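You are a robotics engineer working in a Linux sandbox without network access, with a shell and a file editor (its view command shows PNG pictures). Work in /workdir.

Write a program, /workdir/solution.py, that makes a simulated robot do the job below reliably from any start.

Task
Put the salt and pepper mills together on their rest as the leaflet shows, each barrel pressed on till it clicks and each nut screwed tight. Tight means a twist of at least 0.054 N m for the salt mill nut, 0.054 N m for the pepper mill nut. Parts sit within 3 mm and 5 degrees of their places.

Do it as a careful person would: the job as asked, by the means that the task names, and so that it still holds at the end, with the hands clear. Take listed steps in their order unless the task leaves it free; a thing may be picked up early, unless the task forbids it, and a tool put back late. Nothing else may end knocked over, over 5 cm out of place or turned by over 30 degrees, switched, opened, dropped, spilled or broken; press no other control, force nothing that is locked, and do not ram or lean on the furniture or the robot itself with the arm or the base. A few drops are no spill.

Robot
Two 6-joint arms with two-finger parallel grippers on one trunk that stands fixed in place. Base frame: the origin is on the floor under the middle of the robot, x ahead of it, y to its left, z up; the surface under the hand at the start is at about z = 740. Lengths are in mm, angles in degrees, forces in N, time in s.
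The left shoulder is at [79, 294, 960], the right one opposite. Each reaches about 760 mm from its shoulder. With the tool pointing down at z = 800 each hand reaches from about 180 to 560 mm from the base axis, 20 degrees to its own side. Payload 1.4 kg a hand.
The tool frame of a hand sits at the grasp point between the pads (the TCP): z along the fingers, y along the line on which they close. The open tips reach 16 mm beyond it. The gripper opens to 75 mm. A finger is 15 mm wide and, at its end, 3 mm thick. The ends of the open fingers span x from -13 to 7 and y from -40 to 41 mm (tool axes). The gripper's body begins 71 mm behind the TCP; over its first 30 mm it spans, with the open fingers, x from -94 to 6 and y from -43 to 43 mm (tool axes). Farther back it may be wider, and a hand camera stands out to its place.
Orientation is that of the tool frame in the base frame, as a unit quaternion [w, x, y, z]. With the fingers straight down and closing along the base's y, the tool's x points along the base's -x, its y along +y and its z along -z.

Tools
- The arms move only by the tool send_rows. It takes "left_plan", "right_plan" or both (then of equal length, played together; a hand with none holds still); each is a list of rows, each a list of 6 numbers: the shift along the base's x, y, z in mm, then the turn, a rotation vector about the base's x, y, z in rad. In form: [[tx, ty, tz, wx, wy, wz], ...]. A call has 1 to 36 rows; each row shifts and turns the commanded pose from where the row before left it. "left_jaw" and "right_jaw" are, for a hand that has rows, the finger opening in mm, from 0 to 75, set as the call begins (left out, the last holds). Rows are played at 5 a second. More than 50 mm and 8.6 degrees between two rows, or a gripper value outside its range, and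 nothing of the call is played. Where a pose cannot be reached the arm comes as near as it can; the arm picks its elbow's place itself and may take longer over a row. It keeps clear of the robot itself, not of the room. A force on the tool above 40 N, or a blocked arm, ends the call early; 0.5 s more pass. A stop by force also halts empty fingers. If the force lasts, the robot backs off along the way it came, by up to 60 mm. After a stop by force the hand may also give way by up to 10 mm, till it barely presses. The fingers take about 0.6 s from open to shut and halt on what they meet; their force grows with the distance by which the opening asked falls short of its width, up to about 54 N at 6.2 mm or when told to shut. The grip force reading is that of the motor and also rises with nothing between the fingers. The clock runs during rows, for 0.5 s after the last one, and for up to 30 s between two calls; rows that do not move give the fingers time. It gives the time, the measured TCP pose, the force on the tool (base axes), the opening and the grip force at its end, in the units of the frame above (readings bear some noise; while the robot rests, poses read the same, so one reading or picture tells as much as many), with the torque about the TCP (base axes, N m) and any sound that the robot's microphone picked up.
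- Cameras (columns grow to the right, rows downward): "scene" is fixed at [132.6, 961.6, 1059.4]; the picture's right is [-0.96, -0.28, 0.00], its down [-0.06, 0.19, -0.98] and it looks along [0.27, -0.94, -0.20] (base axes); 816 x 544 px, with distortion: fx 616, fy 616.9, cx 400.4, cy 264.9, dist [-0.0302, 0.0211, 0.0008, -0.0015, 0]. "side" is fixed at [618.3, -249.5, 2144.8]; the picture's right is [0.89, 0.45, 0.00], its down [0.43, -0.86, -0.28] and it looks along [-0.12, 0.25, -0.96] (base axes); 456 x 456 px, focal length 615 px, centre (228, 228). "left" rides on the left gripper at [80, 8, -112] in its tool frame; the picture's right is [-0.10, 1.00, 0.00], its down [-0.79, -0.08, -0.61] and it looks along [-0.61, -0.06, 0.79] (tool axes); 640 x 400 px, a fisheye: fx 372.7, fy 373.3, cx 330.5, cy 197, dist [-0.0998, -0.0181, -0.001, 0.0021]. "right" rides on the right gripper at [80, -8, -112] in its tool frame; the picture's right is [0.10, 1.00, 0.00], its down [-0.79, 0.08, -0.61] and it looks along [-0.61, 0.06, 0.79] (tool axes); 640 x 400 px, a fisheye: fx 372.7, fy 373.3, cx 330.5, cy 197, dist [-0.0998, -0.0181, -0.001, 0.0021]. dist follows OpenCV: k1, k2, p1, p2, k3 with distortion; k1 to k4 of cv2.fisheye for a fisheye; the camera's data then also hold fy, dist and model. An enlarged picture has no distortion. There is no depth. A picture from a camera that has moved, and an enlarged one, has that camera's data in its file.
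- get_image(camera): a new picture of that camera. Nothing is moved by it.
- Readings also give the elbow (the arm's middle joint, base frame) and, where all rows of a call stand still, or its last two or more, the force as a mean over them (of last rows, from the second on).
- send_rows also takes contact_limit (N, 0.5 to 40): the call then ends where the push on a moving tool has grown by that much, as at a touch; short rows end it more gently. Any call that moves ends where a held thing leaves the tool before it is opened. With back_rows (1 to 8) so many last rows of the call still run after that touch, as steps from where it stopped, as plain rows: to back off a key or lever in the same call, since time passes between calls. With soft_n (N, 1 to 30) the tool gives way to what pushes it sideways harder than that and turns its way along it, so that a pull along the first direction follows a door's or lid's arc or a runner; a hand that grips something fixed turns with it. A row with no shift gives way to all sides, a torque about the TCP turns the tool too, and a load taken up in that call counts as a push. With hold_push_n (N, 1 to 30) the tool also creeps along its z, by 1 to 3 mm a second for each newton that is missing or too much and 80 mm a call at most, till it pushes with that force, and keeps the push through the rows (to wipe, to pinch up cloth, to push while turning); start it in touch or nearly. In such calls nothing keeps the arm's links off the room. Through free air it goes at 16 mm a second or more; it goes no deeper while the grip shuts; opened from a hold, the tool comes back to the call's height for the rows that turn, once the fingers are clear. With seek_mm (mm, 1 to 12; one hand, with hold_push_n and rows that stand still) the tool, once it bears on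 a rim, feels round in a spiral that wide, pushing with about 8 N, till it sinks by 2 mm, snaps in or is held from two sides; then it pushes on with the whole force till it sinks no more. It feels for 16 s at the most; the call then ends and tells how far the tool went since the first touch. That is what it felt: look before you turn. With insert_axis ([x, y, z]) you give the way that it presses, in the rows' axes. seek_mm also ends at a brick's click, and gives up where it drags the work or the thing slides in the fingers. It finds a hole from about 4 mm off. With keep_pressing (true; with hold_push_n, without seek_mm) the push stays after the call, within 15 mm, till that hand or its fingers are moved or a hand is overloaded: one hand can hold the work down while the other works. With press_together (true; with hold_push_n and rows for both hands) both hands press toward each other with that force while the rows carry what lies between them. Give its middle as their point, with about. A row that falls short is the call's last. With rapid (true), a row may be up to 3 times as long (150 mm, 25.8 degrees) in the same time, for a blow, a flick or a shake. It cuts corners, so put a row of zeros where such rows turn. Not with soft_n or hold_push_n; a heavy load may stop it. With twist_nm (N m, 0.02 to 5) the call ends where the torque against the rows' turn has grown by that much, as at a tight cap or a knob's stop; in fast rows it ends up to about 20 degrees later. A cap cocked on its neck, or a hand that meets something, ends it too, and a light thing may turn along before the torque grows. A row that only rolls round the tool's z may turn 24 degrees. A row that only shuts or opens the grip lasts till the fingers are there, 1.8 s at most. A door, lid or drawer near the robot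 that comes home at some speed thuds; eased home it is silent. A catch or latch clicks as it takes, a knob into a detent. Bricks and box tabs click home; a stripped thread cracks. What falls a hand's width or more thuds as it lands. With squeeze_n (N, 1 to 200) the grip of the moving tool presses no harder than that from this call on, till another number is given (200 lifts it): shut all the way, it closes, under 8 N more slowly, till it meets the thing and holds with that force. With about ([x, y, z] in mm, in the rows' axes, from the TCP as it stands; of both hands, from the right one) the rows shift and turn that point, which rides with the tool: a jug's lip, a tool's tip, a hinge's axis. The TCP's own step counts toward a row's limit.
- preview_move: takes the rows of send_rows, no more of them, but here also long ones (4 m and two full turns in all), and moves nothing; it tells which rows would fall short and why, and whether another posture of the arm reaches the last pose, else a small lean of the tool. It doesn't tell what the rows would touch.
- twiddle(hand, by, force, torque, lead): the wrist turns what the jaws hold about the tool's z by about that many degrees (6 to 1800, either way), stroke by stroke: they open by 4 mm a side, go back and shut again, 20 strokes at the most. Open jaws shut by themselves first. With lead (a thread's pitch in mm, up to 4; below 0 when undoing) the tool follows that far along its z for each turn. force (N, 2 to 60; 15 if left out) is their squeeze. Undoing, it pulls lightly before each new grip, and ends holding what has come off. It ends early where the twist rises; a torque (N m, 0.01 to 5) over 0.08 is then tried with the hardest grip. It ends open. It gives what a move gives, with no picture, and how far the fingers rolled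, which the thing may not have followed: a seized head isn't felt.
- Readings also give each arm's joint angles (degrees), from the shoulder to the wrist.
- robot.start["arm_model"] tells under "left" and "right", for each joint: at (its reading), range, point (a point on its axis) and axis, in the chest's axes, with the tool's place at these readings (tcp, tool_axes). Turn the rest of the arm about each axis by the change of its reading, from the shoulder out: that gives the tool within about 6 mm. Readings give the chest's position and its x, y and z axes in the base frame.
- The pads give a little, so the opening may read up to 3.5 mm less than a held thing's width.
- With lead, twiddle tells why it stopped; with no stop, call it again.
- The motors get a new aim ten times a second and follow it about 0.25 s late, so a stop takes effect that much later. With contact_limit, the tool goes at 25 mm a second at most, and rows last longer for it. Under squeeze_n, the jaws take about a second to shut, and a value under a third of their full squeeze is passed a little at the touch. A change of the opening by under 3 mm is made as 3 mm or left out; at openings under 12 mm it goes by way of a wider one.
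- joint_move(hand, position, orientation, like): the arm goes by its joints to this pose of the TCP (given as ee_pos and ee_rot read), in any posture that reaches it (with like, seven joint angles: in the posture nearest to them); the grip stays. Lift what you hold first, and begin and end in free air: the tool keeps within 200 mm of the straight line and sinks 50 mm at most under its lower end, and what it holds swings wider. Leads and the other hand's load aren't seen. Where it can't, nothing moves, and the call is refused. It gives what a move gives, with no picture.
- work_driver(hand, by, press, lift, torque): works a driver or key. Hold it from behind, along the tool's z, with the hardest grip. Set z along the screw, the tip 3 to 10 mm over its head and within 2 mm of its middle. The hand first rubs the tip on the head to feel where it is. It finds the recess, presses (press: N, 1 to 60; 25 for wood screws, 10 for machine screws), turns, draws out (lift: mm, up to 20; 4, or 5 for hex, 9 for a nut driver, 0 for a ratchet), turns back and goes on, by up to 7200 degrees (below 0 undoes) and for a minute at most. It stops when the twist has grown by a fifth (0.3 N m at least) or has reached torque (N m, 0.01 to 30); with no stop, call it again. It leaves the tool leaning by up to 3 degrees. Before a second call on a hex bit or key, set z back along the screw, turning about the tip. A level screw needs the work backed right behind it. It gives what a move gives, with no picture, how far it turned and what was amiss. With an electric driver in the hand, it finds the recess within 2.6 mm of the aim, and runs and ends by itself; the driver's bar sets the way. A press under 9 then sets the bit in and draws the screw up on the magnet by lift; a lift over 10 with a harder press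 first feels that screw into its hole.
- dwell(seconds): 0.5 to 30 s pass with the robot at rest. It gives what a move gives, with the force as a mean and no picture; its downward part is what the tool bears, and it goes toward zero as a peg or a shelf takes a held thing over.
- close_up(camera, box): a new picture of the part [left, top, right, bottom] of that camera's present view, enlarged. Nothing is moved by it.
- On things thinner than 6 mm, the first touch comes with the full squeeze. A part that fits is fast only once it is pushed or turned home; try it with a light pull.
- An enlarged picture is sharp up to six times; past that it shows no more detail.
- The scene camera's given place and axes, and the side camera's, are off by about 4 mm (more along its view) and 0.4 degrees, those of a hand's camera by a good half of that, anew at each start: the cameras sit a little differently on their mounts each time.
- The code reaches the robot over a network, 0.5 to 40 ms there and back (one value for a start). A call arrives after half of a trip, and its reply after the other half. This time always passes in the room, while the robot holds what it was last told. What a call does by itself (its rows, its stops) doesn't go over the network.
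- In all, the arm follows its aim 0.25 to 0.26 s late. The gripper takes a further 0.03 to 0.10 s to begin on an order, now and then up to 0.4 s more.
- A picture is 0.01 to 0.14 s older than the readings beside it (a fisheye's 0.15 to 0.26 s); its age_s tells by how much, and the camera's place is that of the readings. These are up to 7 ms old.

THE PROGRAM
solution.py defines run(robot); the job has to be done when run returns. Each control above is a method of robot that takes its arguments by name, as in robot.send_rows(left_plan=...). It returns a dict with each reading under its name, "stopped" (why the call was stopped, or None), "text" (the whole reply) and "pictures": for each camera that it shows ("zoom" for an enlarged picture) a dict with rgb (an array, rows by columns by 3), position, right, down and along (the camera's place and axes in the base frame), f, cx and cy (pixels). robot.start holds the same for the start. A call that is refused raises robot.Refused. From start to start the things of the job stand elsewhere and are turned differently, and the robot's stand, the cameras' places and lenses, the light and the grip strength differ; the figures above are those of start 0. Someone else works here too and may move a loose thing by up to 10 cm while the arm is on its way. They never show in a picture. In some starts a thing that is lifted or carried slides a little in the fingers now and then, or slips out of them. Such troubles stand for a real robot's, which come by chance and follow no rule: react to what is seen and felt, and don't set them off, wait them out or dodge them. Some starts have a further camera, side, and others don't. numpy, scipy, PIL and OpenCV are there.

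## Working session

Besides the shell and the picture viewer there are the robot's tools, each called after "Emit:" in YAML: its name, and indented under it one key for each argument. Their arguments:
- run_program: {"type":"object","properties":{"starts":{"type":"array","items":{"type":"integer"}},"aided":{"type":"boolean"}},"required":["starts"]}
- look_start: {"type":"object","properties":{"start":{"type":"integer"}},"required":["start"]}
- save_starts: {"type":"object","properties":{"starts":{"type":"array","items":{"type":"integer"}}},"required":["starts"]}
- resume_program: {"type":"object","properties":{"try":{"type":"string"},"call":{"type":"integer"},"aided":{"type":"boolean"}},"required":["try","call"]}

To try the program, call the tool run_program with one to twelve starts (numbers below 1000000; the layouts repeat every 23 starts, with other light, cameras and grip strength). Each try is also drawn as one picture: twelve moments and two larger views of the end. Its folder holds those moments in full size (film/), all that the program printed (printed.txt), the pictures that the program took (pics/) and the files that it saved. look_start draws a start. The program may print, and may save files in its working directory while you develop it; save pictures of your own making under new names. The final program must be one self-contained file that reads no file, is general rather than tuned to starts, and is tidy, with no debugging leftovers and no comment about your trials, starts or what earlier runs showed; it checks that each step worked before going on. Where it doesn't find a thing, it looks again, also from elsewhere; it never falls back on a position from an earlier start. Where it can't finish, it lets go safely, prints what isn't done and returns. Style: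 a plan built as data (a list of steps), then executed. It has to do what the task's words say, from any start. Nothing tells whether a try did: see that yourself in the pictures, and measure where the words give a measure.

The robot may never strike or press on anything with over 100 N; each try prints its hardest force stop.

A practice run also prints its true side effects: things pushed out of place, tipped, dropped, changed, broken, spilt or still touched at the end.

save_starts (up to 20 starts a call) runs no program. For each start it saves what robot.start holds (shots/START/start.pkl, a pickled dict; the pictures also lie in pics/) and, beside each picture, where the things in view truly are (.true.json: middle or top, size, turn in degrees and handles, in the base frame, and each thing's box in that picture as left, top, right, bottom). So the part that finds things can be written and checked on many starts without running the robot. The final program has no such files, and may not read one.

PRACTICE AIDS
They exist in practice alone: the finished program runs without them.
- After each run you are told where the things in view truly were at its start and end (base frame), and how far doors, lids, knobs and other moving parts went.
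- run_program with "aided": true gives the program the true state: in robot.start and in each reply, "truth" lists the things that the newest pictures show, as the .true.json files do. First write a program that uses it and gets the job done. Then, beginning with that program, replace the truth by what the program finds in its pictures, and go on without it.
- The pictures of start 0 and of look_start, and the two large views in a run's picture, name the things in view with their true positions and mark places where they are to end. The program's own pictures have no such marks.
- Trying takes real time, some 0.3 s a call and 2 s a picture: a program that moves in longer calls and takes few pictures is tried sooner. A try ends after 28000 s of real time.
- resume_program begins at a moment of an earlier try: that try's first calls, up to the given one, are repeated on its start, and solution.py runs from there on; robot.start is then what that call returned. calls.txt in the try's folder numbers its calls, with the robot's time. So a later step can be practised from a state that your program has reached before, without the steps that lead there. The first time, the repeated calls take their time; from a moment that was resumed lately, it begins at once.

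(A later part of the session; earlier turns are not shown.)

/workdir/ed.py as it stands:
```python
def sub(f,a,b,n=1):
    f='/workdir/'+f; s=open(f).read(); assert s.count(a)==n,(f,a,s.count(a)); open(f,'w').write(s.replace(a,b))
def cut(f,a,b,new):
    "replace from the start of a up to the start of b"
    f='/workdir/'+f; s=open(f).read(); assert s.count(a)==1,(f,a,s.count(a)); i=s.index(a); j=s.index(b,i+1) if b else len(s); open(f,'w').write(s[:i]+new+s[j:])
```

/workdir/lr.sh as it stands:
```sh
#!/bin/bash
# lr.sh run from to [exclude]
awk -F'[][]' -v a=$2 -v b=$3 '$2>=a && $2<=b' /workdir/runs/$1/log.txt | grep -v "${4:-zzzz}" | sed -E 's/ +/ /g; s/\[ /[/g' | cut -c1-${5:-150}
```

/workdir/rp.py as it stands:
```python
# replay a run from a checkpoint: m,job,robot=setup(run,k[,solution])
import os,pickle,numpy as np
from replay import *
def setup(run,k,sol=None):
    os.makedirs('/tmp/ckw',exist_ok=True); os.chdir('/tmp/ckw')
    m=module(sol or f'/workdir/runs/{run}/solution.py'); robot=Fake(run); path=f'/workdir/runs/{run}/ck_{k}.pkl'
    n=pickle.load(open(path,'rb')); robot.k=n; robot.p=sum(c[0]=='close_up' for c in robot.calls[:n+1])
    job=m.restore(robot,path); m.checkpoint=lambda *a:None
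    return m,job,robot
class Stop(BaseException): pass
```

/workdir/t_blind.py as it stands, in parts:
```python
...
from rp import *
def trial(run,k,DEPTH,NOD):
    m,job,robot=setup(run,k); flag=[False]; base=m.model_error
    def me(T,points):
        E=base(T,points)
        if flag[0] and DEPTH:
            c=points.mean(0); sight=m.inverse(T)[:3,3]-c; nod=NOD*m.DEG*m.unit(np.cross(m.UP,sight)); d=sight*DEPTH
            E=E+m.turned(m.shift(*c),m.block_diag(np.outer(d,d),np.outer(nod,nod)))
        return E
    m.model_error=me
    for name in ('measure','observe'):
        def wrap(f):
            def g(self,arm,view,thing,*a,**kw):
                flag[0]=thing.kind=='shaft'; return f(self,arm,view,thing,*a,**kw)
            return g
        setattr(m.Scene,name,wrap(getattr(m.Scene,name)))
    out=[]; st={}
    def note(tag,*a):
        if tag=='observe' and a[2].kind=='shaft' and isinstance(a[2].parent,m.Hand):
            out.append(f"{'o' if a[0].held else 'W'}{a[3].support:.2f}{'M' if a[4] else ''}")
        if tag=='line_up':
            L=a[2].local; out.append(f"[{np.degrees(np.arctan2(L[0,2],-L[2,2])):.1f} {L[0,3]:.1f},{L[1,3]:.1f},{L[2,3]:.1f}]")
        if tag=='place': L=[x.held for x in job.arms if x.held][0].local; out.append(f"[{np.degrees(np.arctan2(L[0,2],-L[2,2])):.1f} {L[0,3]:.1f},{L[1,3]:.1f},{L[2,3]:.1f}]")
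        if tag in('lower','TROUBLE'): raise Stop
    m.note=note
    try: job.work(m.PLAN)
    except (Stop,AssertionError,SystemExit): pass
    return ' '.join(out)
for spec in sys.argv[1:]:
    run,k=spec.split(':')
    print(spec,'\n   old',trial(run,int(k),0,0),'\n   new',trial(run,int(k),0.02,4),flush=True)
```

```bash
cd /workdir; ./lr.sh 032_start168 258 300 'key|see rest' 150; python3 - <<'EOF'
from ed import *
sub('t_blind.py',"flag[0]=thing.kind=='shaft';","flag[0]=thing.kind=='shaft' and isinstance(thing.parent,m.Hand) and robot.k>=FROM;")
sub('t_blind.py',"def trial(run,k,DEPTH,NOD):","def trial(run,k,DEPTH,NOD,FROM):")
sub('t_blind.py',"    def note(tag,*a):\n","    def note(tag,*a):\n        if robot.k<FROM: return\n")
sub('t_blind.py',"run,k=spec.split(':')","run,k,*f=spec.split(':'); f=int(f[0]) if f else 0")
sub('t_blind.py',"0,0),","0,0,f),")
sub('t_blind.py',"0.02,4),","0.02,4,f),")
EOF
echo 032_start168:7:305 032_start168:7 032_start170:6 032_start161:7 032_start161:6 032_start179:7 032_start169:7 031_start139:5 031_start153:6 031_start158:6 030_start124:6 030_start123:5  | OMP_NUM_THREADS=1 timeout 570 xargs -P2 -n6 python3 t_blind.py 2>&1
```

```text
[261] grip shaft 5.3 off [-0.1 0.1 2.8] force [0.4 0.3 0.1] pads on part [0.8 -1.7 70. ]
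[265] v123 r see shaft 0.72 s9 n184 d[-0.9 -1. 2. 2.9 -3.2] MOVED
[265] place 0.26703029976860077 True [490.2 -72.5 756.2]
[266] WATCH cost 1.2 dist 350 from vertical 61 own 45 apart 81
[269] v124 r see rest 0.91 s0 n97 d[-0.2 0.1 -0. -0.1 -0. ] 
[269] v125 l see rest 0.80 s1 n145 d[0.3 0. -0.7 -0.1 0.1] 
[269] v126 r see shaft 0.53 s3 n180 d[-0.9 -0.6 0.9 0. -0.1] 
[269] v127 l see shaft 0.75 s14 n172 d[0.5 2.6 -0.3 -0.3 1. ] 
[269] v128 r see foot 0.75 s9 n203 d[0.2 -0.6 -0.3 0. 0.1] 
[269] key 97.5 now 97.5 peak 9 next 6 world 30.0
[269] v129 l see foot 0.67 s2 n426 d[-0.3 1. 0.6 0.2 -0.2] 
[269] key 97.5 now 98.0 peak 31 next 19 world 30.0
[269] line_up miss [-4. -2.4 1.8] turn [-0.6 1.6 -0.5]
[272] v130 r see rest 0.89 s1 n89 d[-0.3 0.3 -0. 0.1 0. ] 
[272] v131 l see rest 0.76 s1 n131 d[0.2 -0.3 -0.3 0. -0. ] 
[272] v132 r see shaft 0.53 s3 n178 d[-0.8 -0.5 0.5 -0.1 0.1] 
[272] v133 l see shaft 0.74 s8 n167 d[-0.2 1.9 0.6 0.2 0.1] 
[272] v134 r see foot 0.76 s2 n202 d[0.2 -0.1 -0.3 0.1 -0.1] 
[272] key 97.5 now 97.5 peak 13 next 7 world 30.0
[272] v135 l see foot 0.67 s2 n410 d[-0.3 1.1 0.5 0.2 -0.1] 
[272] key 97.5 now 97.5 peak 31 next 19 world 30.0
[272] line_up miss [-0.9 -0.9 -1. ] turn [-0.2 0.7 -0.8]
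[273] lower 43.3 p0 miss [0.5 -0.4 0.5] F [2.9 0.4 -0.8]
[274] lower 38.3 p0 miss [-0.2 -1.1 2.6] F [1.4 1.3 0.1]
[275] lower 33.3 p0 miss [0.3 0.1 1.2] F [2.7 1.1 -1. ]
[276] lower 28.3 p0 miss [-1. -0.4 0.4] F [0.2 -0.6 -0.3]
[277] lower 23.3 p0 miss [0.2 0.9 1.3] F [1.7 1.3 -1.2]
[278] lower 18.3 p0 miss [-0.4 0.7 1.5] F [-1.2 -1.7 -0.1]
[279] lower 15.8 p0 miss [-0.3 0.7 0.5] F [0.5 0.7 -0.3]
[280] lower 13.3 p0 miss [-1.1 0. -0. ] F [-0.1 -0.5 -0.9]
[281] lower 13.3 p0 miss [-0.9 -0.4 -0. ] F [-1.9 -0.4 0.4]
[282] lower 10.8 p0 miss [1.1 0.4 0.8] F [0.6 0.1 -0.5]
[283] lower 8.3 p0 miss [1. 0.1 1.3] F [0.4 0.3 -0.2]
[284] lower 5.8 p0 miss [1. 0.1 1.9] F [-0.8 0.4 -0.1]
[285] lower 3.3 p0 miss [1.1 0.3 2. ] F [0.2 -0.7 0.2]
[286] lower 0.8 p0 miss [1.7 0.6 4.7] F [-0.1 -0.2 0.3]
[287] lower 2.0 p1 miss [0.1 0. -0.1] F [-0.2 0.4 1. ]
[288] lower -0.5 p0 miss [0.9 0.6 2.9] F [1.2 0.1 2. ]
[289] lower -3.0 p0 miss [1.1 0.2 4.9] F [-2.1 -0.7 3.4]
[290] lower -1.6 p1 miss [0.7 0.2 3.3] F [-1.5 -0.8 3.3]
[291] lower -1.8 p2 miss [0.6 0.1 3.4] F [0.1 0.3 3.5]
[292] lower -1.8 p3 miss [0.6 -0.1 3.4] F [-0.7 0.1 5.1]
[292] met 1.5061116627653064
[297] v136 l see rest 0.84 s2 n163 d[0.3 -0.3 -0.3 -0. 0.1] 
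[297] v137 r see rest 0.81 s2 n105 d[-0.5 -0.2 0.1 0.1 -0. ] 
[297] v138 l see shaft 0.80 s14 n151 d[1.2 -0.7 1.2 -0.2 -0.1] 
[297] v139 r see shaft 0.57 s19 n359 d[-0.9 -1. 2.6 1.3 -2.4] MOVED
[297] v140 l see shaft 0.21 s14 n159 d[0.8 0.2 0.1 -0.7 0.6] 
[297] SEATED pepper shaft [0.5 -2. 3.7] tilt 2.4 TRUE 
[297] PLAN shaft at [488. -76.1 832.4] right pitch 24 bearing 270 pick 0.0 total 0.1
[300] v141 r see rest 0.76 s4 n200 d[0.4 -0.7 -0.6 0.1 -0.1] 
[300] v141 r see shaft 0.55 s3 n393 d[0.1 0.2 0. 0.1 0.1] 
032_start169:7 
   old o0.72 [-36.2 41.3,0.5,66.7] o0.65 W0.70M o0.69 [-36.2 41.4,0.2,64.3] o0.69 W0.71 [-36.2 41.4,0.2,64.2] 
   new o0.75 [-35.9 40.7,0.8,66.7] o0.61 W0.65 [-36.4 41.3,0.7,65.5] o0.68 W0.71 [-36.4 41.4,0.6,65.3]
031_start139:5 
   old o0.73 [-50.9 55.1,0.4,54.1] o0.62 W0.73M o0.68 [-53.6 55.8,0.0,53.8] o0.69M W0.76M o0.72 [-54.0 55.7,-0.0,53.6] 
   new o0.64 [-51.3 55.3,0.1,53.2] o0.69 W0.69 [-52.9 55.6,0.1,53.4] o0.67 W0.75 [-53.2 55.7,0.1,53.2]
032_start168:7:305 
   old o0.60 [-24.0 27.6,0.0,72.8] o0.59M W0.26M [-17.1 26.9,-0.1,71.3] o0.57 W0.22M [-16.5 26.9,0.1,71.2] 
   new o0.65 [-24.2 28.4,0.1,72.9] o0.58 W0.75M o0.64 [-26.1 27.0,0.6,75.4] o0.58 W0.81 [-26.2 27.1,0.6,75.1]
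032_start168:7 
   old o0.72M [-38.0 47.3,-0.2,56.4] o0.53 W0.75 [-38.8 47.3,-0.1,56.5] o0.53 W0.74 [-38.9 47.4,-0.1,56.4] 
   new o0.74 [-42.4 48.6,-0.0,58.4]
031_start153:6 
   old o0.69 [-46.8 49.0,0.7,56.2] o0.63M W0.72M o0.61 [-43.1 47.9,0.4,55.5] o0.68 W0.75 [-43.2 48.0,0.4,55.5] o0.65 W0.73 [-43.1 48.0,0.4,55.4] 
   new o0.76 [-47.6 49.6,0.9,55.2] o0.62 W0.67M o0.62 [-43.1 48.2,0.3,55.6] o0.68 W0.73 [-43.0 48.1,0.2,55.7] o0.66 W0.74 [-42.9 48.1,0.2,55.6]
032_start170:6 
   old o0.79 [-45.2 49.3,-0.0,57.5] o0.80M W0.77M o0.75 [-46.5 49.4,-0.2,57.8] o0.77 W0.69 [-46.6 49.4,-0.1,57.7] o0.73 W0.73 [-46.7 49.4,-0.1,57.6] 
   new o0.79 [-45.4 49.8,-0.0,57.2] o0.79 W0.75 [-45.7 49.3,-0.0,57.6] o0.76 W0.69 [-45.9 49.2,-0.0,57.5] o0.77 W0.70 [-46.1 49.2,-0.0,57.4]
031_start158:6 
   old o0.65 [-41.4 45.5,0.2,62.0] o0.68M W0.72M o0.61 [-41.5 47.6,0.2,64.1] 
   new o0.70 [-41.9 46.3,0.3,61.4]
030_start124:6 
   old o0.77 [-29.2 33.4,0.3,69.1] o0.71M W0.61M o0.63 [-30.0 34.1,0.4,68.1] o0.67 W0.73 [-29.8 34.0,0.3,67.9] o0.58 W0.76 [-29.7 33.9,0.4,67.9] 
   new o0.75 [-29.9 35.2,0.3,69.0] o0.65 W0.70M o0.60 [-29.5 33.5,0.4,67.9] o0.70M W0.65 [-29.0 34.2,0.4,69.4] o0.64 W0.72 [-29.0 34.1,0.5,69.0]
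032_start161:7 
   old o0.75M [-37.4 44.6,1.9,70.0] o0.57M W0.72M o0.59 [-33.7 46.6,0.3,57.8] o0.56 W0.79 [-33.0 46.3,0.4,58.0] o0.56 W0.80 [-32.6 46.2,0.5,58.1] 
   new o0.73M [-36.9 44.8,1.9,67.3] o0.57 W0.77M o0.53 [-34.2 46.4,0.6,58.2] o0.51 W0.77 [-34.2 46.4,0.5,58.1] o0.57 W0.78 [-33.9 46.2,0.6,58.3]
030_start123:5 
   old o0.77M [-45.8 50.5,0.0,56.8] o0.71 W0.64M o0.62 [-39.7 49.1,0.1,58.6] o0.66 W0.69 [-39.7 49.1,0.1,58.7] 
   new o0.76 [-42.3 47.7,0.7,61.4] o0.72 W0.58M o0.71 [-40.1 48.5,-0.1,57.7] o0.69 W0.69 [-39.8 48.6,-0.1,57.5]
032_start161:6 
   old o0.56 [-23.5 25.4,-0.3,72.6] o0.51 W0.67M o0.54 [-29.8 26.5,-0.5,72.6] o0.65 W0.70 [-29.9 26.5,-0.4,72.7] o0.63 W0.69 [-29.9 26.6,-0.4,72.7] 
   new o0.62 [-23.5 25.2,-0.2,72.4] o0.58 W0.66M o0.57 [-29.8 26.5,-0.5,72.5] o0.63 W0.71 [-29.9 26.4,-0.4,72.7] o0.63 W0.71 [-29.9 26.4,-0.3,72.8]
032_start179:7 
   old o0.78M [-30.8 35.1,0.6,71.8] o0.70M W0.65M o0.62 [-29.8 36.1,-0.2,66.9] o0.70 W0.65 [-29.8 36.0,-0.2,66.9] 
   new o0.76 [-30.0 35.4,0.8,70.7] o0.60 W0.55 [-30.3 37.0,0.6,69.3] o0.72M W0.67 [-29.7 35.9,-0.1,67.0]
```

```bash
cd /workdir && ls && wc -l m/*.py && cat build.py
```

```text
build.py
cal2.py
calib.pkl
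calib.py
calib2.pkl
ck.py
cmdp.py
det.pkl
dev.py
ed.py
errm.py
errm2.py
fin.py
keys.pkl
lay.py
lg.sh
lr.sh
m
m_018
m_020
m_021
m_022
m_023
m_026
m_027
m_030
m_031
m_032
mk.sh
mock.py
mont.py
obs.pkl
old
p1.py
p2.py
par.pkl
path285.pkl
pics
replay.py
rp.py
runs
shapes0.py
shots
solution.py
src
start0
survey.pkl
t_a.py
t_arm.py
t_blind.py
t_blk.py
t_block.py
t_burr.py
t_cal.py
t_crop.py
t_dbg.py
t_det.py
t_det2.py
t_det3.py
t_drop.py
t_drop2.py
t_fin.py
t_fin2.py
t_fr.py
t_hand.py
t_j.py
t_key2.py
t_key3.py
t_key3b.py
t_keys.py
t_lost.py
t_nut.py
t_obs.py
t_ov.py
t_r.py
t_tone.py
t_tone2.py
t_x4.py
tapio.py
tones
tr.sh
trk.py
x1.py
x2.py
x3.py
x4.py
x5.py
x6.py
x7.py
x8.py
   210 m/a_geometry.py
   296 m/b_shapes.py
   235 m/c_vision.py
   182 m/d_belief.py
   195 m/e_arm.py
   357 m/f_scene.py
   381 m/g_planner.py
   821 m/h_job.py
  2677 total
import sys,glob,re
# usage: build.py final | build.py driver.py LAST [run step]
src=''
for f in sorted(glob.glob('/workdir/m/[a-z]_*.py')):
    src+=re.sub(r'^from [a-z]_\w+ import \*\n','',open(f).read(),flags=re.M)
if sys.argv[1]=='final':
    src=re.sub(r'^ *note\(.*\)\n','',src,flags=re.M)
else:
    R=(sys.argv[3],int(sys.argv[4])) if len(sys.argv)>3 else None
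    src+='\n'+open('/workdir/dev.py').read()+f'\nLAST={sys.argv[2]}\nRESUME={R!r}\n'+open('/workdir/'+sys.argv[1]).read()
    if R:
        import pickle; print('resume at call',pickle.load(open(f'/workdir/runs/{R[0]}/ck_{R[1]}.pkl','rb')))
open('/workdir/solution.py','w').write(src); compile(src,'solution.py','exec'); print(len(src.split('\n')),'lines')
```

```bash
cd /workdir && cat m/d_belief.py
```

```text
from c_vision import *


# ---------------------------------------------------------------- what is believed about arms and things

def spread(x, y, z, roll_deg, pitch_deg, yaw_deg):
    """The covariance of a twist with these standard deviations."""
    return np.diag(np.square([x, y, z, roll_deg * DEG, pitch_deg * DEG, yaw_deg * DEG]))


def turned(T, covariance):
    """A twist's covariance, taken from the frame T to the frame that T is given in."""
    return adjoint(T) @ covariance @ adjoint(T).T


class Belief:
    """A Kalman filter over the errors of the arms, the cameras and the things' poses."""

    def __init__(self):
        self.covariance = np.zeros((0, 0))
        self.members = []

    def enrol(self, member, covariance):
        first = len(self.covariance)
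        self.covariance = block_diag(self.covariance, covariance)
        self.members.append(member)
        return slice(first, len(self.covariance))

    def rows(self, columns):
        return np.eye(len(self.covariance))[columns]

    def replace(self, columns, rows, noise=0.0):
        """The errors in these columns become rows @ (all errors), plus noise."""
        self.covariance[columns] = rows @ self.covariance
        self.covariance[:, columns] = self.covariance @ rows.T
        self.covariance[columns, columns] += noise

    def update(self, H, information, pull):
        """Takes in a measurement of H @ (all errors), given in information form."""
        PH = self.covariance @ H.T
        gain = PH @ np.linalg.inv(np.eye(len(H)) + information @ H @ PH)
        P = self.covariance - gain @ information @ PH.T
        self.covariance = (P + P.T) / 2
        change = gain @ pull
        for member in self.members:
            member.correct(change[member.columns])


class Frame:
    """A pose on a parent frame (None is the room), known up to a small twist in its own axes."""

    def __init__(self, belief, parent, local, covariance):
        self.belief, self.parent, self.local = belief, parent, local
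        self.columns = belief.enrol(self, covariance)

    @property
    def pose(self):
        return self.parent.pose @ self.local if self.parent else self.local

    def sensitivity(self):
        """The twist of this frame that each of the filter's errors causes."""
        own = self.belief.rows(self.columns)
        return own + adjoint(inverse(self.local)) @ self.parent.sensitivity() if self.parent else own

    def seen_from(self, other):
        """The pose in the other frame, and its sensitivity."""
        if other is None:
            return self.pose, self.sensitivity()
        T = inverse(other.pose) @ self.pose
        return T, self.sensitivity() - adjoint(inverse(T)) @ other.sensitivity()

    def correct(self, twist):
        self.local = self.local @ from_twist(twist)

    def reset(self, parent, local, covariance):
        self.parent, self.local = parent, local
        self.belief.replace(self.columns, 0 * self.belief.rows(self.columns), covariance)

    def hang_on(self, parent):
        self.local, rows = self.seen_from(parent)
        self.parent = parent
        self.belief.replace(self.columns, rows)

    def loosen(self, covariance):
        self.belief.covariance[self.columns, self.columns] += covariance

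    def confine(self, other, point, axis, value, deviation):
        """Takes in that a point of this frame has the given coordinate in the other frame."""
        T, rows = self.seen_from(other)
        along = T[axis, :3]
        miss = value - along @ point - T[axis, 3]
        self.belief.update(np.r_[along, np.cross(point, along)][None] @ rows, np.eye(1) / deviation ** 2, [miss / deviation ** 2])


class Hand:
    """Where a hand truly is, given its joint readings.

    The errors are a twist of the arm's stand and, for each joint, an offset, a flex for each N m of load,
    a play, and a drift that takes up the remainder and changes as the arm moves.
    """
    parent = None
    USUAL = np.array([[0, 0, -3, 0, -0.4, 0], [0] * 6, [0, 0.03, 0.05, 0.45, 1, 0.5], [0.13, 0, 0, 0, 0, 0], [0] * 6])
    UNSURE = np.array([[9, 6, 4, 0.5, 0.5, 0.6], [0.3, 0.5, 0.5, 1.7, 1.7, 2.5], [0.01, 0.04, 0.05, 0.3, 0.4, 0.5],
                       [0.05, 0.02, 0.02, 0.03, 0.05, 0.05], [0.07, 0.04, 0.05, 0.12, 0.12, 0.15]])
    UNITS = np.where(np.arange(30).reshape(5, 6) < 3, 1, DEG)

    def __init__(self, belief, side, q):
        self.belief, self.side, self.q = belief, side, q
        self.errors, self.slack = self.USUAL * self.UNITS, np.zeros(6)
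        self.columns = belief.enrol(self, np.diag((self.UNSURE * self.UNITS).ravel() ** 2))
        self.pose = self.at(q)

    def correct(self, change):
        self.errors = self.errors + change.reshape(5, 6)
        self.pose = self.at(self.q)

    def stand(self):
        pivot = shift(*shoulder(self.side))
        return pivot @ from_twist(self.errors[0]) @ inverse(pivot)

    def causes(self, q):
        return np.array([np.ones(6), gravity_torques(self.side, q), -self.slack, np.ones(6)])

    def bend(self, q):
        return (self.errors[1:] * self.causes(q)).sum(0)

    def at(self, q):
        return self.stand() @ forward(self.side, q + self.bend(q))

    def readings_for(self, T):
        """The joint readings at which the hand truly has each pose, and the room that they leave."""
        true, room = joints_for(self.side, inverse(self.stand()) @ T)
        q = true - self.bend(true if true.ndim == 1 else self.q)
        return q, np.minimum(room, np.minimum(q - JOINT_LOW, JOINT_HIGH - q).min(-1))

    def sensitivity(self):
        twists = joint_twists(self.side, self.q + self.bend(self.q))
        blocks = [adjoint(shift(*shoulder(self.side)))] + [twists * cause for cause in self.causes(self.q)]
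        return adjoint(inverse(self.pose) @ self.stand()) @ np.hstack(blocks) @ self.belief.rows(self.columns)

    def follow(self, path):
        """Takes in that the joints went along this path."""
        start = self.q
        for q in path:
            self.slack, self.q = np.clip(self.slack + (q - self.q) / (0.13 * DEG), -1, 1), q
        kept = np.exp(-0.01 - np.linalg.norm(self.q - start) / (25 * DEG))
        self.errors[4] *= kept
        self.drift(kept, 1 - kept ** 2)
        self.pose = self.at(self.q)

    def drift(self, kept, added):
        """Keeps a part of the drift's error, and adds so many times its usual variance."""
        columns = slice(self.columns.stop - 6, self.columns.stop)
        self.belief.replace(columns, kept * self.belief.rows(columns), added * np.diag((self.UNSURE[4] * DEG) ** 2))


def camera_mount(side):
    m = SIDES[side]
    return shift(79.5, -7.9 * m, -112.5) @ spin(2, -0.1 * m) @ spin(1, -37.7 * DEG) @ spin(2, np.pi / 2)


def joint_readings(side, reply):
    """The joint angles, sharpened by the pose that is read beside them."""
    q = np.delete(reply[f'{side}_joint angles'], 2) * DEG
    rotation = Rotation.from_quat(np.roll(reply[f'{side}_ee_rot'], -1)).as_matrix()
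    miss = step_between(forward(side, q), pose(reply[f'{side}_ee_pos'], rotation))
    weights = np.repeat([1 / 0.12, 1 / 0.0008], 3)
    system = np.r_[jacobian(side, q) * weights[:, None], np.eye(6) / 0.0006]
    return q + np.linalg.lstsq(system, np.r_[miss * weights, np.zeros(6)], rcond=None)[0]


def step_between(A, B):
    """The shift and the turn from A to B, in base axes."""
    return np.r_[B[:3, 3] - A[:3, 3], Rotation.from_matrix(B[:3, :3] @ A[:3, :3].T).as_rotvec()]


def model_error(T, points):
    """How far a fit to these edge samples can be off because the shape is not exact."""
    centre = points.mean(0)
    size = max(4.0, np.sqrt(((points - centre) ** 2).sum(1).mean()))
    depth = (inverse(T)[:3, 3] - centre) * 0.08 / size
    return turned(shift(*centre), block_diag(0.1 ** 2 * np.eye(3) + np.outer(depth, depth), (0.15 / size) ** 2 * np.eye(3)))
```

```bash
cd /workdir && cat m/f_scene.py && cat t_blind.py
```

```text
from e_arm import *


# ---------------------------------------------------------------- the things on the table

TEMPLATES = {kind: Template(shape) for kind, shape in SHAPES.items() if kind != 'fingers'}
TABLE_CELLS = grid(np.arange(180, 840, 10.0), np.arange(-640, 641, 10.0), [TABLE])
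KEY_STEP = 0.5 * DEG
BARE, FARTHEST = 0.035, 725
HIDDEN, GONE, THERE, MOVED = range(4)
COUNTS = {'holder': 1, **{kind: 2 for kind in PARTS}}
USUAL_RESTINGS = [(kind, SHAPES[kind].restings[kind == 'barrel']) for kind in COUNTS if kind != 'shaft']
ALL_RESTINGS = [(kind, resting) for kind in COUNTS for resting in SHAPES[kind].restings]
LIKELY = {'rest': 0.6, 'holder': 0.62, 'barrel': 0.5}
WARMTH = {'shaft': 3, 'ring': 4}
TONE_GAPS = {'foot': 1.4, 'shaft': 0.6, 'ring': 1.1, 'barrel': 1.4, 'head': 1.4, 'nut': 1.4}
Sighting = namedtuple('Sighting', 'kind pose centre support evidence')


def lying(shape, T, shift_mm, turn_deg):
    """The covariance, in its own axes, of a thing that lies or leans in about this pose. A short one may rock on its side."""
    level = inverse(T) @ shift(*T[:3, 3])
    turn_deg *= 1 if tilt(T) > 0.1 else 0.5
    rocks = abs(T[2, 2]) < 0.9 and shape.height < 40
    loose = spread(2, 2, 2, 6, 6, 0) if shape.leans(T) else rocks * spread(0.7, 0.7, 0, 5, 5, 0)
    return turned(level, spread(shift_mm, shift_mm, 0.2, 0.15, 0.15, turn_deg)) + turned(shift(*shape.centre), loose)


def within_reach(point):
    return any(np.linalg.norm((point - shoulder(side))[:2]) < FARTHEST for side in SIDES)


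def shows_burr(found):
    """Whether the fit of a shaft is borne out at its burr; any straight edge bears out its bar."""
    burr = found.backing[found.points[:, 2] < BAR_BOTTOM]
    return burr.sum() > 0.25 * max(len(burr), 40)


class Thing(Frame):
    """A thing with its pose. Its doubt is how it may have been displaced since it was last seen."""

    def __init__(self, belief):
        super().__init__(belief, None, np.eye(4), np.zeros((6, 6)))
        self.tones = []

    def become(self, kind, parent, local, covariance, doubt):
        self.kind, self.shape, self.doubt = kind, SHAPES[kind], doubt
        self.reset(parent, local, covariance)
        self.supports, self.misses = [], 0
        self.forget_key()

    def forget_key(self):
        self.votes, self.key_felt = np.zeros(round((self.shape.key_period or KEY_STEP) / KEY_STEP)), False

    @property
    def key(self):
        """The angle of its slots, lugs or square in its own axes."""
        return self.votes.argmax() * KEY_STEP

    def feel_key(self, direction):
        """Takes in that a flat of the thing faces in this direction."""
        x, y, _ = direction @ self.pose[:3, :3]
        self.votes = 1.0 * (np.arange(len(self.votes)) == round(np.arctan2(y, x) / KEY_STEP) % len(self.votes))
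        self.key_felt = True

    @property
    def tone(self):
        tones, weights = np.transpose([(0, 1e-6), *self.tones])
        return np.average(tones, weights=weights)

    @property
    def trust(self):
        """How well most pictures bear the thing out; a single one counts for less."""
        return np.median([*self.supports, 0.2])

    @property
    def keyed_pose(self):
        return self.pose @ spin(2, self.key)

    @property
    def centre(self):
        return carry(self.pose, self.shape.centre[None])[0]

    @property
    def corners(self):
        return carry(self.pose, self.shape.corners)

    def edges(self, T):
        return self.shape.edges(inverse(T)[:3, 3], self.key if self.votes.any() else None)


class Scene:
    """All things found so far, and the looking that finds and follows them."""

    def __init__(self, belief, arms):
        self.belief, self.arms = belief, arms
        self.things, self.lost, self.decoys, self.spare = [], [], [], Thing(self.belief)
        self.busy, self.surveying, self.unsorted = np.full(len(TABLE_CELLS), np.inf), True, set()

    def of_kind(self, kind):
        return [thing for thing in self.things if thing.kind == kind]

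    def add(self, kind, parent, local, covariance, doubt):
        """A thing of this kind has been found: one that was lost, or else a new one, which is yet to be told from its twin."""
        thing = next((thing for thing in self.lost if thing.kind == kind), None) or Thing(self.belief)
        if thing in self.lost:
            self.lost.remove(thing)
        elif kind in TONE_GAPS:
            self.unsorted.add(kind)
        thing.become(kind, parent, local, covariance, doubt)
        self.things.append(thing)
        return thing

    def lose(self, thing):
        """The thing is no longer where it was last seen."""
        thing.hang_on(None)
        self.things.remove(thing)
        self.lost.append(thing)

    def standing_in(self, holder):
        return [thing for thing in self.things if thing.parent is holder]

    def dismiss(self, thing):
        """What was taken for a thing is something else, and nothing stands in it."""
        self.things = [other for other in self.things if thing not in (other, other.parent)]
        self.decoys.append(thing)

    def unhidden(self, arm, view, thing):
        """A function that keeps those of a thing's edges that neither a hand nor another thing hides."""
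        to_camera = inverse(arm.camera.pose)
        hands = [(other, inverse(to_camera @ other.hand.pose)) for other in self.arms if thing.kind != 'fingers'
                 and (other is arm or np.linalg.norm(other.hand.pose[:3, 3] - thing.centre) < 200)]
        sight = unit(thing.centre - arm.camera.pose[:3, 3])
        others = [(other.shape, inverse(to_camera @ other.pose)) for other in self.things if other is not thing
                  and np.linalg.norm(np.cross(other.centre - thing.centre, sight))
                  < np.linalg.norm(other.shape.corners[-1] - other.shape.centre) + np.linalg.norm(thing.shape.corners[-1] - thing.shape.centre)]

        def keep(T, edges):
            seen = carry(T, edges.points)
            shown = view.holds(view.project(seen))
            for other, back in hands:
                shown &= ~hand_hides(back[:3, 3], carry(back, seen), other.opening, 0.7 if other is arm else 1.2)
            for shape, back in others:
                if shown.any():
                    shown[shown] = ~shape.hides(back[:3, 3], carry(back, seen[shown]))
            return pick_edges(edges, shown)

        return keep

    def measure(self, arm, view, thing, doubt=0.0, least_shown=0.0):
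        """The fit of a thing in the view, or None if too little of it shows."""
        T, H = thing.seen_from(arm.camera)
        if not view.holds(view.project(carry(T, thing.shape.skin))).any():
            return None
        keep, whole = self.unhidden(arm, view, thing), thing.edges(T)
        points = keep(T, whole).points
        if len(points) < max(25, least_shown * len(whole.points)):
            return None
        covariance = H @ self.belief.covariance @ H.T + model_error(T, points) + doubt
        return fit(view, T, covariance, lambda T: keep(T, thing.edges(T)))

    def observe(self, arm, view, thing, least_shown=0.15, doubt=1):
        """Takes in what the view shows of a thing, and tells whether it is HIDDEN, GONE, THERE or MOVED a little.

        doubt scales how far from its believed pose the thing is also looked for. Where the rest seems to have moved,
        it may as well be the arm that is off.
        """
        found = self.measure(arm, view, thing, 0.0, least_shown)
        if found is None:
            return HIDDEN
        displaced = self.measure(arm, view, thing, doubt ** 2 * thing.doubt) if doubt else None
        moved = displaced is not None and displaced.support > found.support + (0.07 if found.surprise < 20 else -0.03)
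        found = displaced if moved else found
        thing.supports.append(found.support)
        note('observe', arm, view, thing, found, moved)
        if found.support < (0.33 + 0.05 * doubt if moved else 0.28):
            return GONE
        if moved:
            thing.loosen(doubt ** 2 * thing.doubt)
            arm.hand.drift(1, 40 * (thing.kind == 'rest'))
        softened = np.linalg.inv(np.eye(6) + found.information @ model_error(found.pose, found.points))
        self.belief.update(thing.seen_from(arm.camera)[1], softened @ found.information, softened @ found.pull)
        if thing.kind in self.unsorted and not isinstance(thing.parent, Hand) and found.support > 0.4:
            self.read_tone(arm, view, thing)
        if thing.shape.key_period and not thing.key_felt:
            self.read_key(arm, view, thing, found.pose)
        return MOVED if moved else THERE

    def read_key(self, arm, view, thing, T):
        """Votes on the angle of a thing's key.

        An edge counts as much as a turn would move it across itself, and a view as much as it has one clear answer.
        """
        keep, eye, votes = self.unhidden(arm, view, thing), inverse(T)[:3, 3], np.zeros(len(thing.votes))
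        near, pixels_a_mm = T @ spin(2, np.arange(-6, 6) * KEY_STEP), view.f / T[2, 3]
        for k in range(6, len(votes), 12):
            edges = keep(T, thing.shape.key_edges(eye, k * KEY_STEP))
            if len(edges.points):
                relief, stroke = view.relief(moved_edges(near, edges))
                way = unit(view.project(carry(near @ spin(2, 0.01), edges.points)) - view.project(carry(near, edges.points)))
                weight = np.linalg.norm(stroke, axis=-1) / pixels_a_mm * (1 - (way * unit(stroke)).sum(-1) ** 2)
                votes[k - 6:k + 6] = (relief * weight).sum(1) / (weight.sum(1) + 10)
        votes = gaussian_filter1d(votes, 1.2, mode='wrap') - gaussian_filter1d(votes, 16, mode='wrap')
        rival = np.roll(votes, -votes.argmax())[16:-16].max() / max(votes.max(), 1e-6)
        clear = np.clip(2 * (1 - rival), 0.1, 1)
        thing.votes = (1 - 0.3 * clear) * thing.votes + clear * np.maximum(votes, 0) * min(1, pixels_a_mm / 6) ** 2
        note('key', view, thing, T, 100 * votes)

    def read_tone(self, arm, view, thing):
        """Notes how pale the thing's wall is beside what it stands on, which is high for the salt mill's parts.

        Its ceramic burrs are warmer in hue than the steel ones, its other parts cooler than wood and brass.
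        Glare makes any wall pale, so the darker part of the wall counts.
        """
        T = inverse(arm.camera.pose) @ thing.pose
        wall, facing = thing.shape.wall(inverse(T)[:3, 3])
        shown = self.unhidden(arm, view, thing)(T, wall).points
        floor = carry(thing.parent.pose, thing.parent.shape.corners)[:, 2].max() if thing.parent else TABLE
        radius = np.linalg.norm((carry(thing.pose, thing.shape.skin) - thing.centre)[:, :2], axis=1).max()
        around = carry(inverse(arm.camera.pose), arc((*thing.centre[:2], floor), radius + 11, 2.0).points)
        around = around[view.holds(view.project(around))]
        if len(shown) > 20 and len(around) > 20:
            colours = (sample(view.image, view.project(points)).T for points in (carry(T, shown), around))
            own, beside = (np.log(green) + WARMTH.get(thing.kind, -6) * (red - blue) / (red + blue) for red, green, blue in colours)
            weight = facing ** 2 * len(shown) / len(wall.points) * min(view.f / T[2, 3], 4)
            thing.tones.append((np.percentile(own, 20) - np.median(beside), weight))

    def look(self, arms, *things, frame=None, doubt=1):
        """Takes a close picture of the things with each arm, and tells for each thing whether it is HIDDEN, GONE or THERE.

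        Where one picture moves a thing, the pictures before it are taken in once more.
        """
        frame = np.concatenate([thing.corners for thing in things]) if frame is None else frame
        views, answers = [(arm, arm.picture(frame)) for arm in arms], []
        for (arm, view), rest in itertools.product(views, set(self.of_kind('rest')) - set(things)):
            self.observe(arm, view, rest, doubt=min(doubt, 1))
        for thing in things:
            seen = []
            for k, (arm, view) in enumerate(views):
                seen.append(self.observe(arm, view, thing, doubt=doubt))
                for earlier in views[:k] if seen[-1] == MOVED else []:
                    self.observe(*earlier, thing, doubt=0)
            answers.append(min(max(seen), THERE))
        return answers

    def see_fingers(self, arm):
        """Places the camera on its hand by where it sees the open fingers."""
        self.spare.become('fingers', arm.hand, np.eye(4), spread(0.1, 0.1, 0.1, 0.05, 0.05, 0.05), 0.0)
        self.observe(arm, arm.picture(self.spare.corners), self.spare)

    def sightings(self, arm, view, restings, hint=None):
        """What the view seems to show besides the known things, best first; with a hint, only what is near it."""
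        camera, mount, found = arm.camera.pose, arm.camera.local, []
        cells = grid(*(np.arange(4.0, size, 8) for size in view.size[::-1]))[:, ::-1]
        open_view = ~hand_hides(mount[:3, 3], carry(mount, 300 * view.rays(cells)), arm.opening, 3).reshape(view.size[1] // 8, -1)
        low, high = (hint.centre - 30, hint.centre + 30) if hint else (TABLE_CELLS[0], TABLE_CELLS[-1])

        def spots(step):
            places = grid(np.arange(low[0], high[0], step), np.arange(low[1], high[1], step), [TABLE + 10])
            seen = carry(inverse(camera), places)
            pixels = view.project(seen)
            shown = view.holds(pixels, 10) & (seen[:, 2] < 600)
            columns, rows = (pixels[shown] // 8).astype(int).T
            return places[shown][open_view[rows, columns], :2]

        def guesses(kind, resting):
            """A nut on its side mirrors the table and shows little outline, so each spot of its size is tried at all bearings."""
            if kind == 'nut' and abs(resting[2, 2]) < 0.5:
                return [(kind, T @ turn @ resting) for _, T in guesses(kind, np.eye(4)) for turn in spin(2, np.arange(0, 360, 20) * DEG)]
            best = detect(view, camera, open_view, TEMPLATES[kind], resting, spots, self.floor, 2 if hint else 5)
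            return [(kind, T) for score, T in best if score > 0.33]

        hinted = [(hint.kind, hint.pose)] if hint else []
        for kind, T in itertools.chain(hinted, *(guesses(*way) for way in restings)):
            shape = SHAPES[kind]
            self.spare.become(kind, None, T, lying(shape, T, 1.5, 2), 0.0)
            if shape.round and not within_reach(self.spare.centre) or self.explained(self.spare.centre, camera[:3, 3]) \
                    or shape.leans(T) and self.nearest(carry(T, shape.skin)) > 10:
                continue
            good = self.measure(arm, view, self.spare, 0.0, 0.65)
            if good and good.support > 0.36 and (kind != 'shaft' or shows_burr(good)):
                T, length = camera @ good.pose, np.sqrt(len(good.points) * getattr(shape, 'step', 2.0))
                T, support = (T, good.support - 0.1) if shape.leans(T) else (self.laid(kind, T), good.support)
                found.append(Sighting(kind, T, carry(T, shape.centre[None])[0], support, (support - 0.25) * length))
        return sorted(found, key=lambda sighting: -sighting.evidence)

    def explained(self, point, eye):
        """Whether a known thing is at the point or in front of it."""
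        return self.nearest(point + unit(eye - point) * np.arange(0, 200, 4.0)[:, None]) < 2

    def nearest(self, points):
        """The least distance from the points to a known thing."""
        return min((thing.shape.distance(carry(inverse(thing.pose), points)).min() for thing in self.things + self.decoys), default=np.inf)

    def scan(self, arm, restings, least=0.0):
        """Looks from where the arm is for things that lie in one of these ways, and adds those that fit at least so well."""
        view, kinds = arm.picture(), {kind for kind, _ in restings}
        others = set(COUNTS if self.surveying else PARTS) - kinds if 'rest' not in kinds else []
        rivals = restings + [usual for usual in USUAL_RESTINGS if usual[0] in others]
        for thing in sorted(self.things, key=lambda thing: -len(thing.shape.skin)):
            self.observe(arm, view, thing, 0.6, doubt=int(not thing.shape.round))
        self.map_table(arm, view)
        tried = []
        for hint in self.sightings(arm, view, restings):
            shape, centre = SHAPES[hint.kind], hint.centre
            if hint.support < LIKELY.get(hint.kind, 0.42) or self.explained(centre, arm.camera.pose[:3, 3]) \
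                    or any(np.linalg.norm(centre - other) < 15 for other in tried):
                continue
            tried.append(centre)
            close = arm.picture(carry(hint.pose, shape.corners))
            best = self.sightings(arm, close, rivals, hint)
            note('inspect', hint, best, close)
            on_print = not self.surveying and self.busy[cdist(TABLE_CELLS, [centre]).argmin()] > BARE
            if best and best[0].kind in kinds and best[0].support > max(least, 0.65 * on_print, LIKELY.get(best[0].kind, 0.42)):
                shape, T = SHAPES[best[0].kind], best[0].pose
                thing = self.add(best[0].kind, None, T, lying(shape, T, 6, 3), lying(shape, T, 8, 6))
                self.observe(arm, close, thing)
                if thing.kind == 'holder':
                    self.find_shafts(arm, thing)
                if least:
                    return

    def floor(self, places):
        """The height of what a thing at each place would lie on: the table or, if it has fallen there, the rest or the holder."""
        heights = np.full(len(places), TABLE)
        for block in [] if self.surveying else self.of_kind('rest') + self.of_kind('holder'):
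            inside = block.shape.distance(carry(inverse(block.pose), np.c_[places[:, :2], np.full(len(places), TABLE + 5)])) < 0
            heights[inside] = TABLE + block.shape.corners[-1, 2]
        return heights

    def laid(self, kind, T):
        """The pose nearest to T in which a thing of this kind lies at rest."""
        shape = SHAPES[kind]
        resting = min(shape.restings, key=lambda R: abs(tilt(R) - tilt(T)))
        centre = carry(T, shape.centre[None])[0]
        bearing = np.arctan2(T[1, 2], T[0, 2]) if abs(resting[2, 2]) < 0.999 else heading(T @ inverse(resting))
        level = shift(*centre[:2], self.floor(centre[None])[0]) @ spin(2, bearing) @ resting
        return level @ spin(2, heading(inverse(level) @ T))

    def find_shafts(self, arm, holder):
        """Looks into both sockets of the holder. One that is found again is empty where its shaft has been taken."""
        count = len(self.standing_in(holder)) or 2
        self.things = [thing for thing in self.things if thing.parent is not holder]
        for x in (-32, 32):
            shaft = self.add('shaft', holder, shift(x, 0, 13), spread(0.5, 0.5, 0.3, 1, 1, 0), spread(1, 1, 1, 2, 2, 0))
            self.observe(arm, arm.picture(shaft.corners), shaft)
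        for shaft in sorted(self.standing_in(holder), key=lambda shaft: -sum(shaft.supports))[count:]:
            self.things.remove(shaft)

    def map_table(self, arm, view):
        """Keeps, for each cell of the table, the least contrast that any view showed round it."""
        seen, mount = carry(inverse(arm.camera.pose), TABLE_CELLS), arm.camera.local
        pixels = view.project(seen)
        shown = view.holds(pixels, 12) & (seen[:, 2] < 600) & ~hand_hides(mount[:3, 3], carry(mount, seen), arm.opening, 6)
        contrast = cv2.dilate(cv2.blur(view.contrast, (3, 3)), np.ones((21, 21), np.uint8))
        columns, rows = pixels[shown].astype(int).T
        self.busy[shown] = np.minimum(self.busy[shown], contrast[rows, columns])
import sys
from rp import *
def trial(run,k,DEPTH,NOD,FROM):
    m,job,robot=setup(run,k); flag=[False]; base=m.model_error
    def me(T,points):
        E=base(T,points)
        if flag[0] and DEPTH:
            c=points.mean(0); sight=m.inverse(T)[:3,3]-c; nod=NOD*m.DEG*m.unit(np.cross(m.UP,sight)); d=sight*DEPTH
            E=E+m.turned(m.shift(*c),m.block_diag(np.outer(d,d),np.outer(nod,nod)))
        return E
    m.model_error=me
    for name in ('measure','observe'):
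        def wrap(f):
            def g(self,arm,view,thing,*a,**kw):
                flag[0]=thing.kind=='shaft' and isinstance(thing.parent,m.Hand) and robot.k>=FROM; return f(self,arm,view,thing,*a,**kw)
            return g
        setattr(m.Scene,name,wrap(getattr(m.Scene,name)))
    out=[]; st={}
    def note(tag,*a):
        if robot.k<FROM: return
        if tag=='observe' and a[2].kind=='shaft' and isinstance(a[2].parent,m.Hand):
            out.append(f"{'o' if a[0].held else 'W'}{a[3].support:.2f}{'M' if a[4] else ''}")
        if tag=='line_up':
            L=a[2].local; out.append(f"[{np.degrees(np.arctan2(L[0,2],-L[2,2])):.1f} {L[0,3]:.1f},{L[1,3]:.1f},{L[2,3]:.1f}]")
        if tag=='place': L=[x.held for x in job.arms if x.held][0].local; out.append(f"[{np.degrees(np.arctan2(L[0,2],-L[2,2])):.1f} {L[0,3]:.1f},{L[1,3]:.1f},{L[2,3]:.1f}]")
        if tag in('lower','TROUBLE'): raise Stop
    m.note=note
    try: job.work(m.PLAN)
    except (Stop,AssertionError,SystemExit): pass
    return ' '.join(out)
for spec in sys.argv[1:]:
    run,k,*f=spec.split(':'); f=int(f[0]) if f else 0
    print(spec,'\n   old',trial(run,int(k),0,0,f),'\n   new',trial(run,int(k),0.02,4,f),flush=True)
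```

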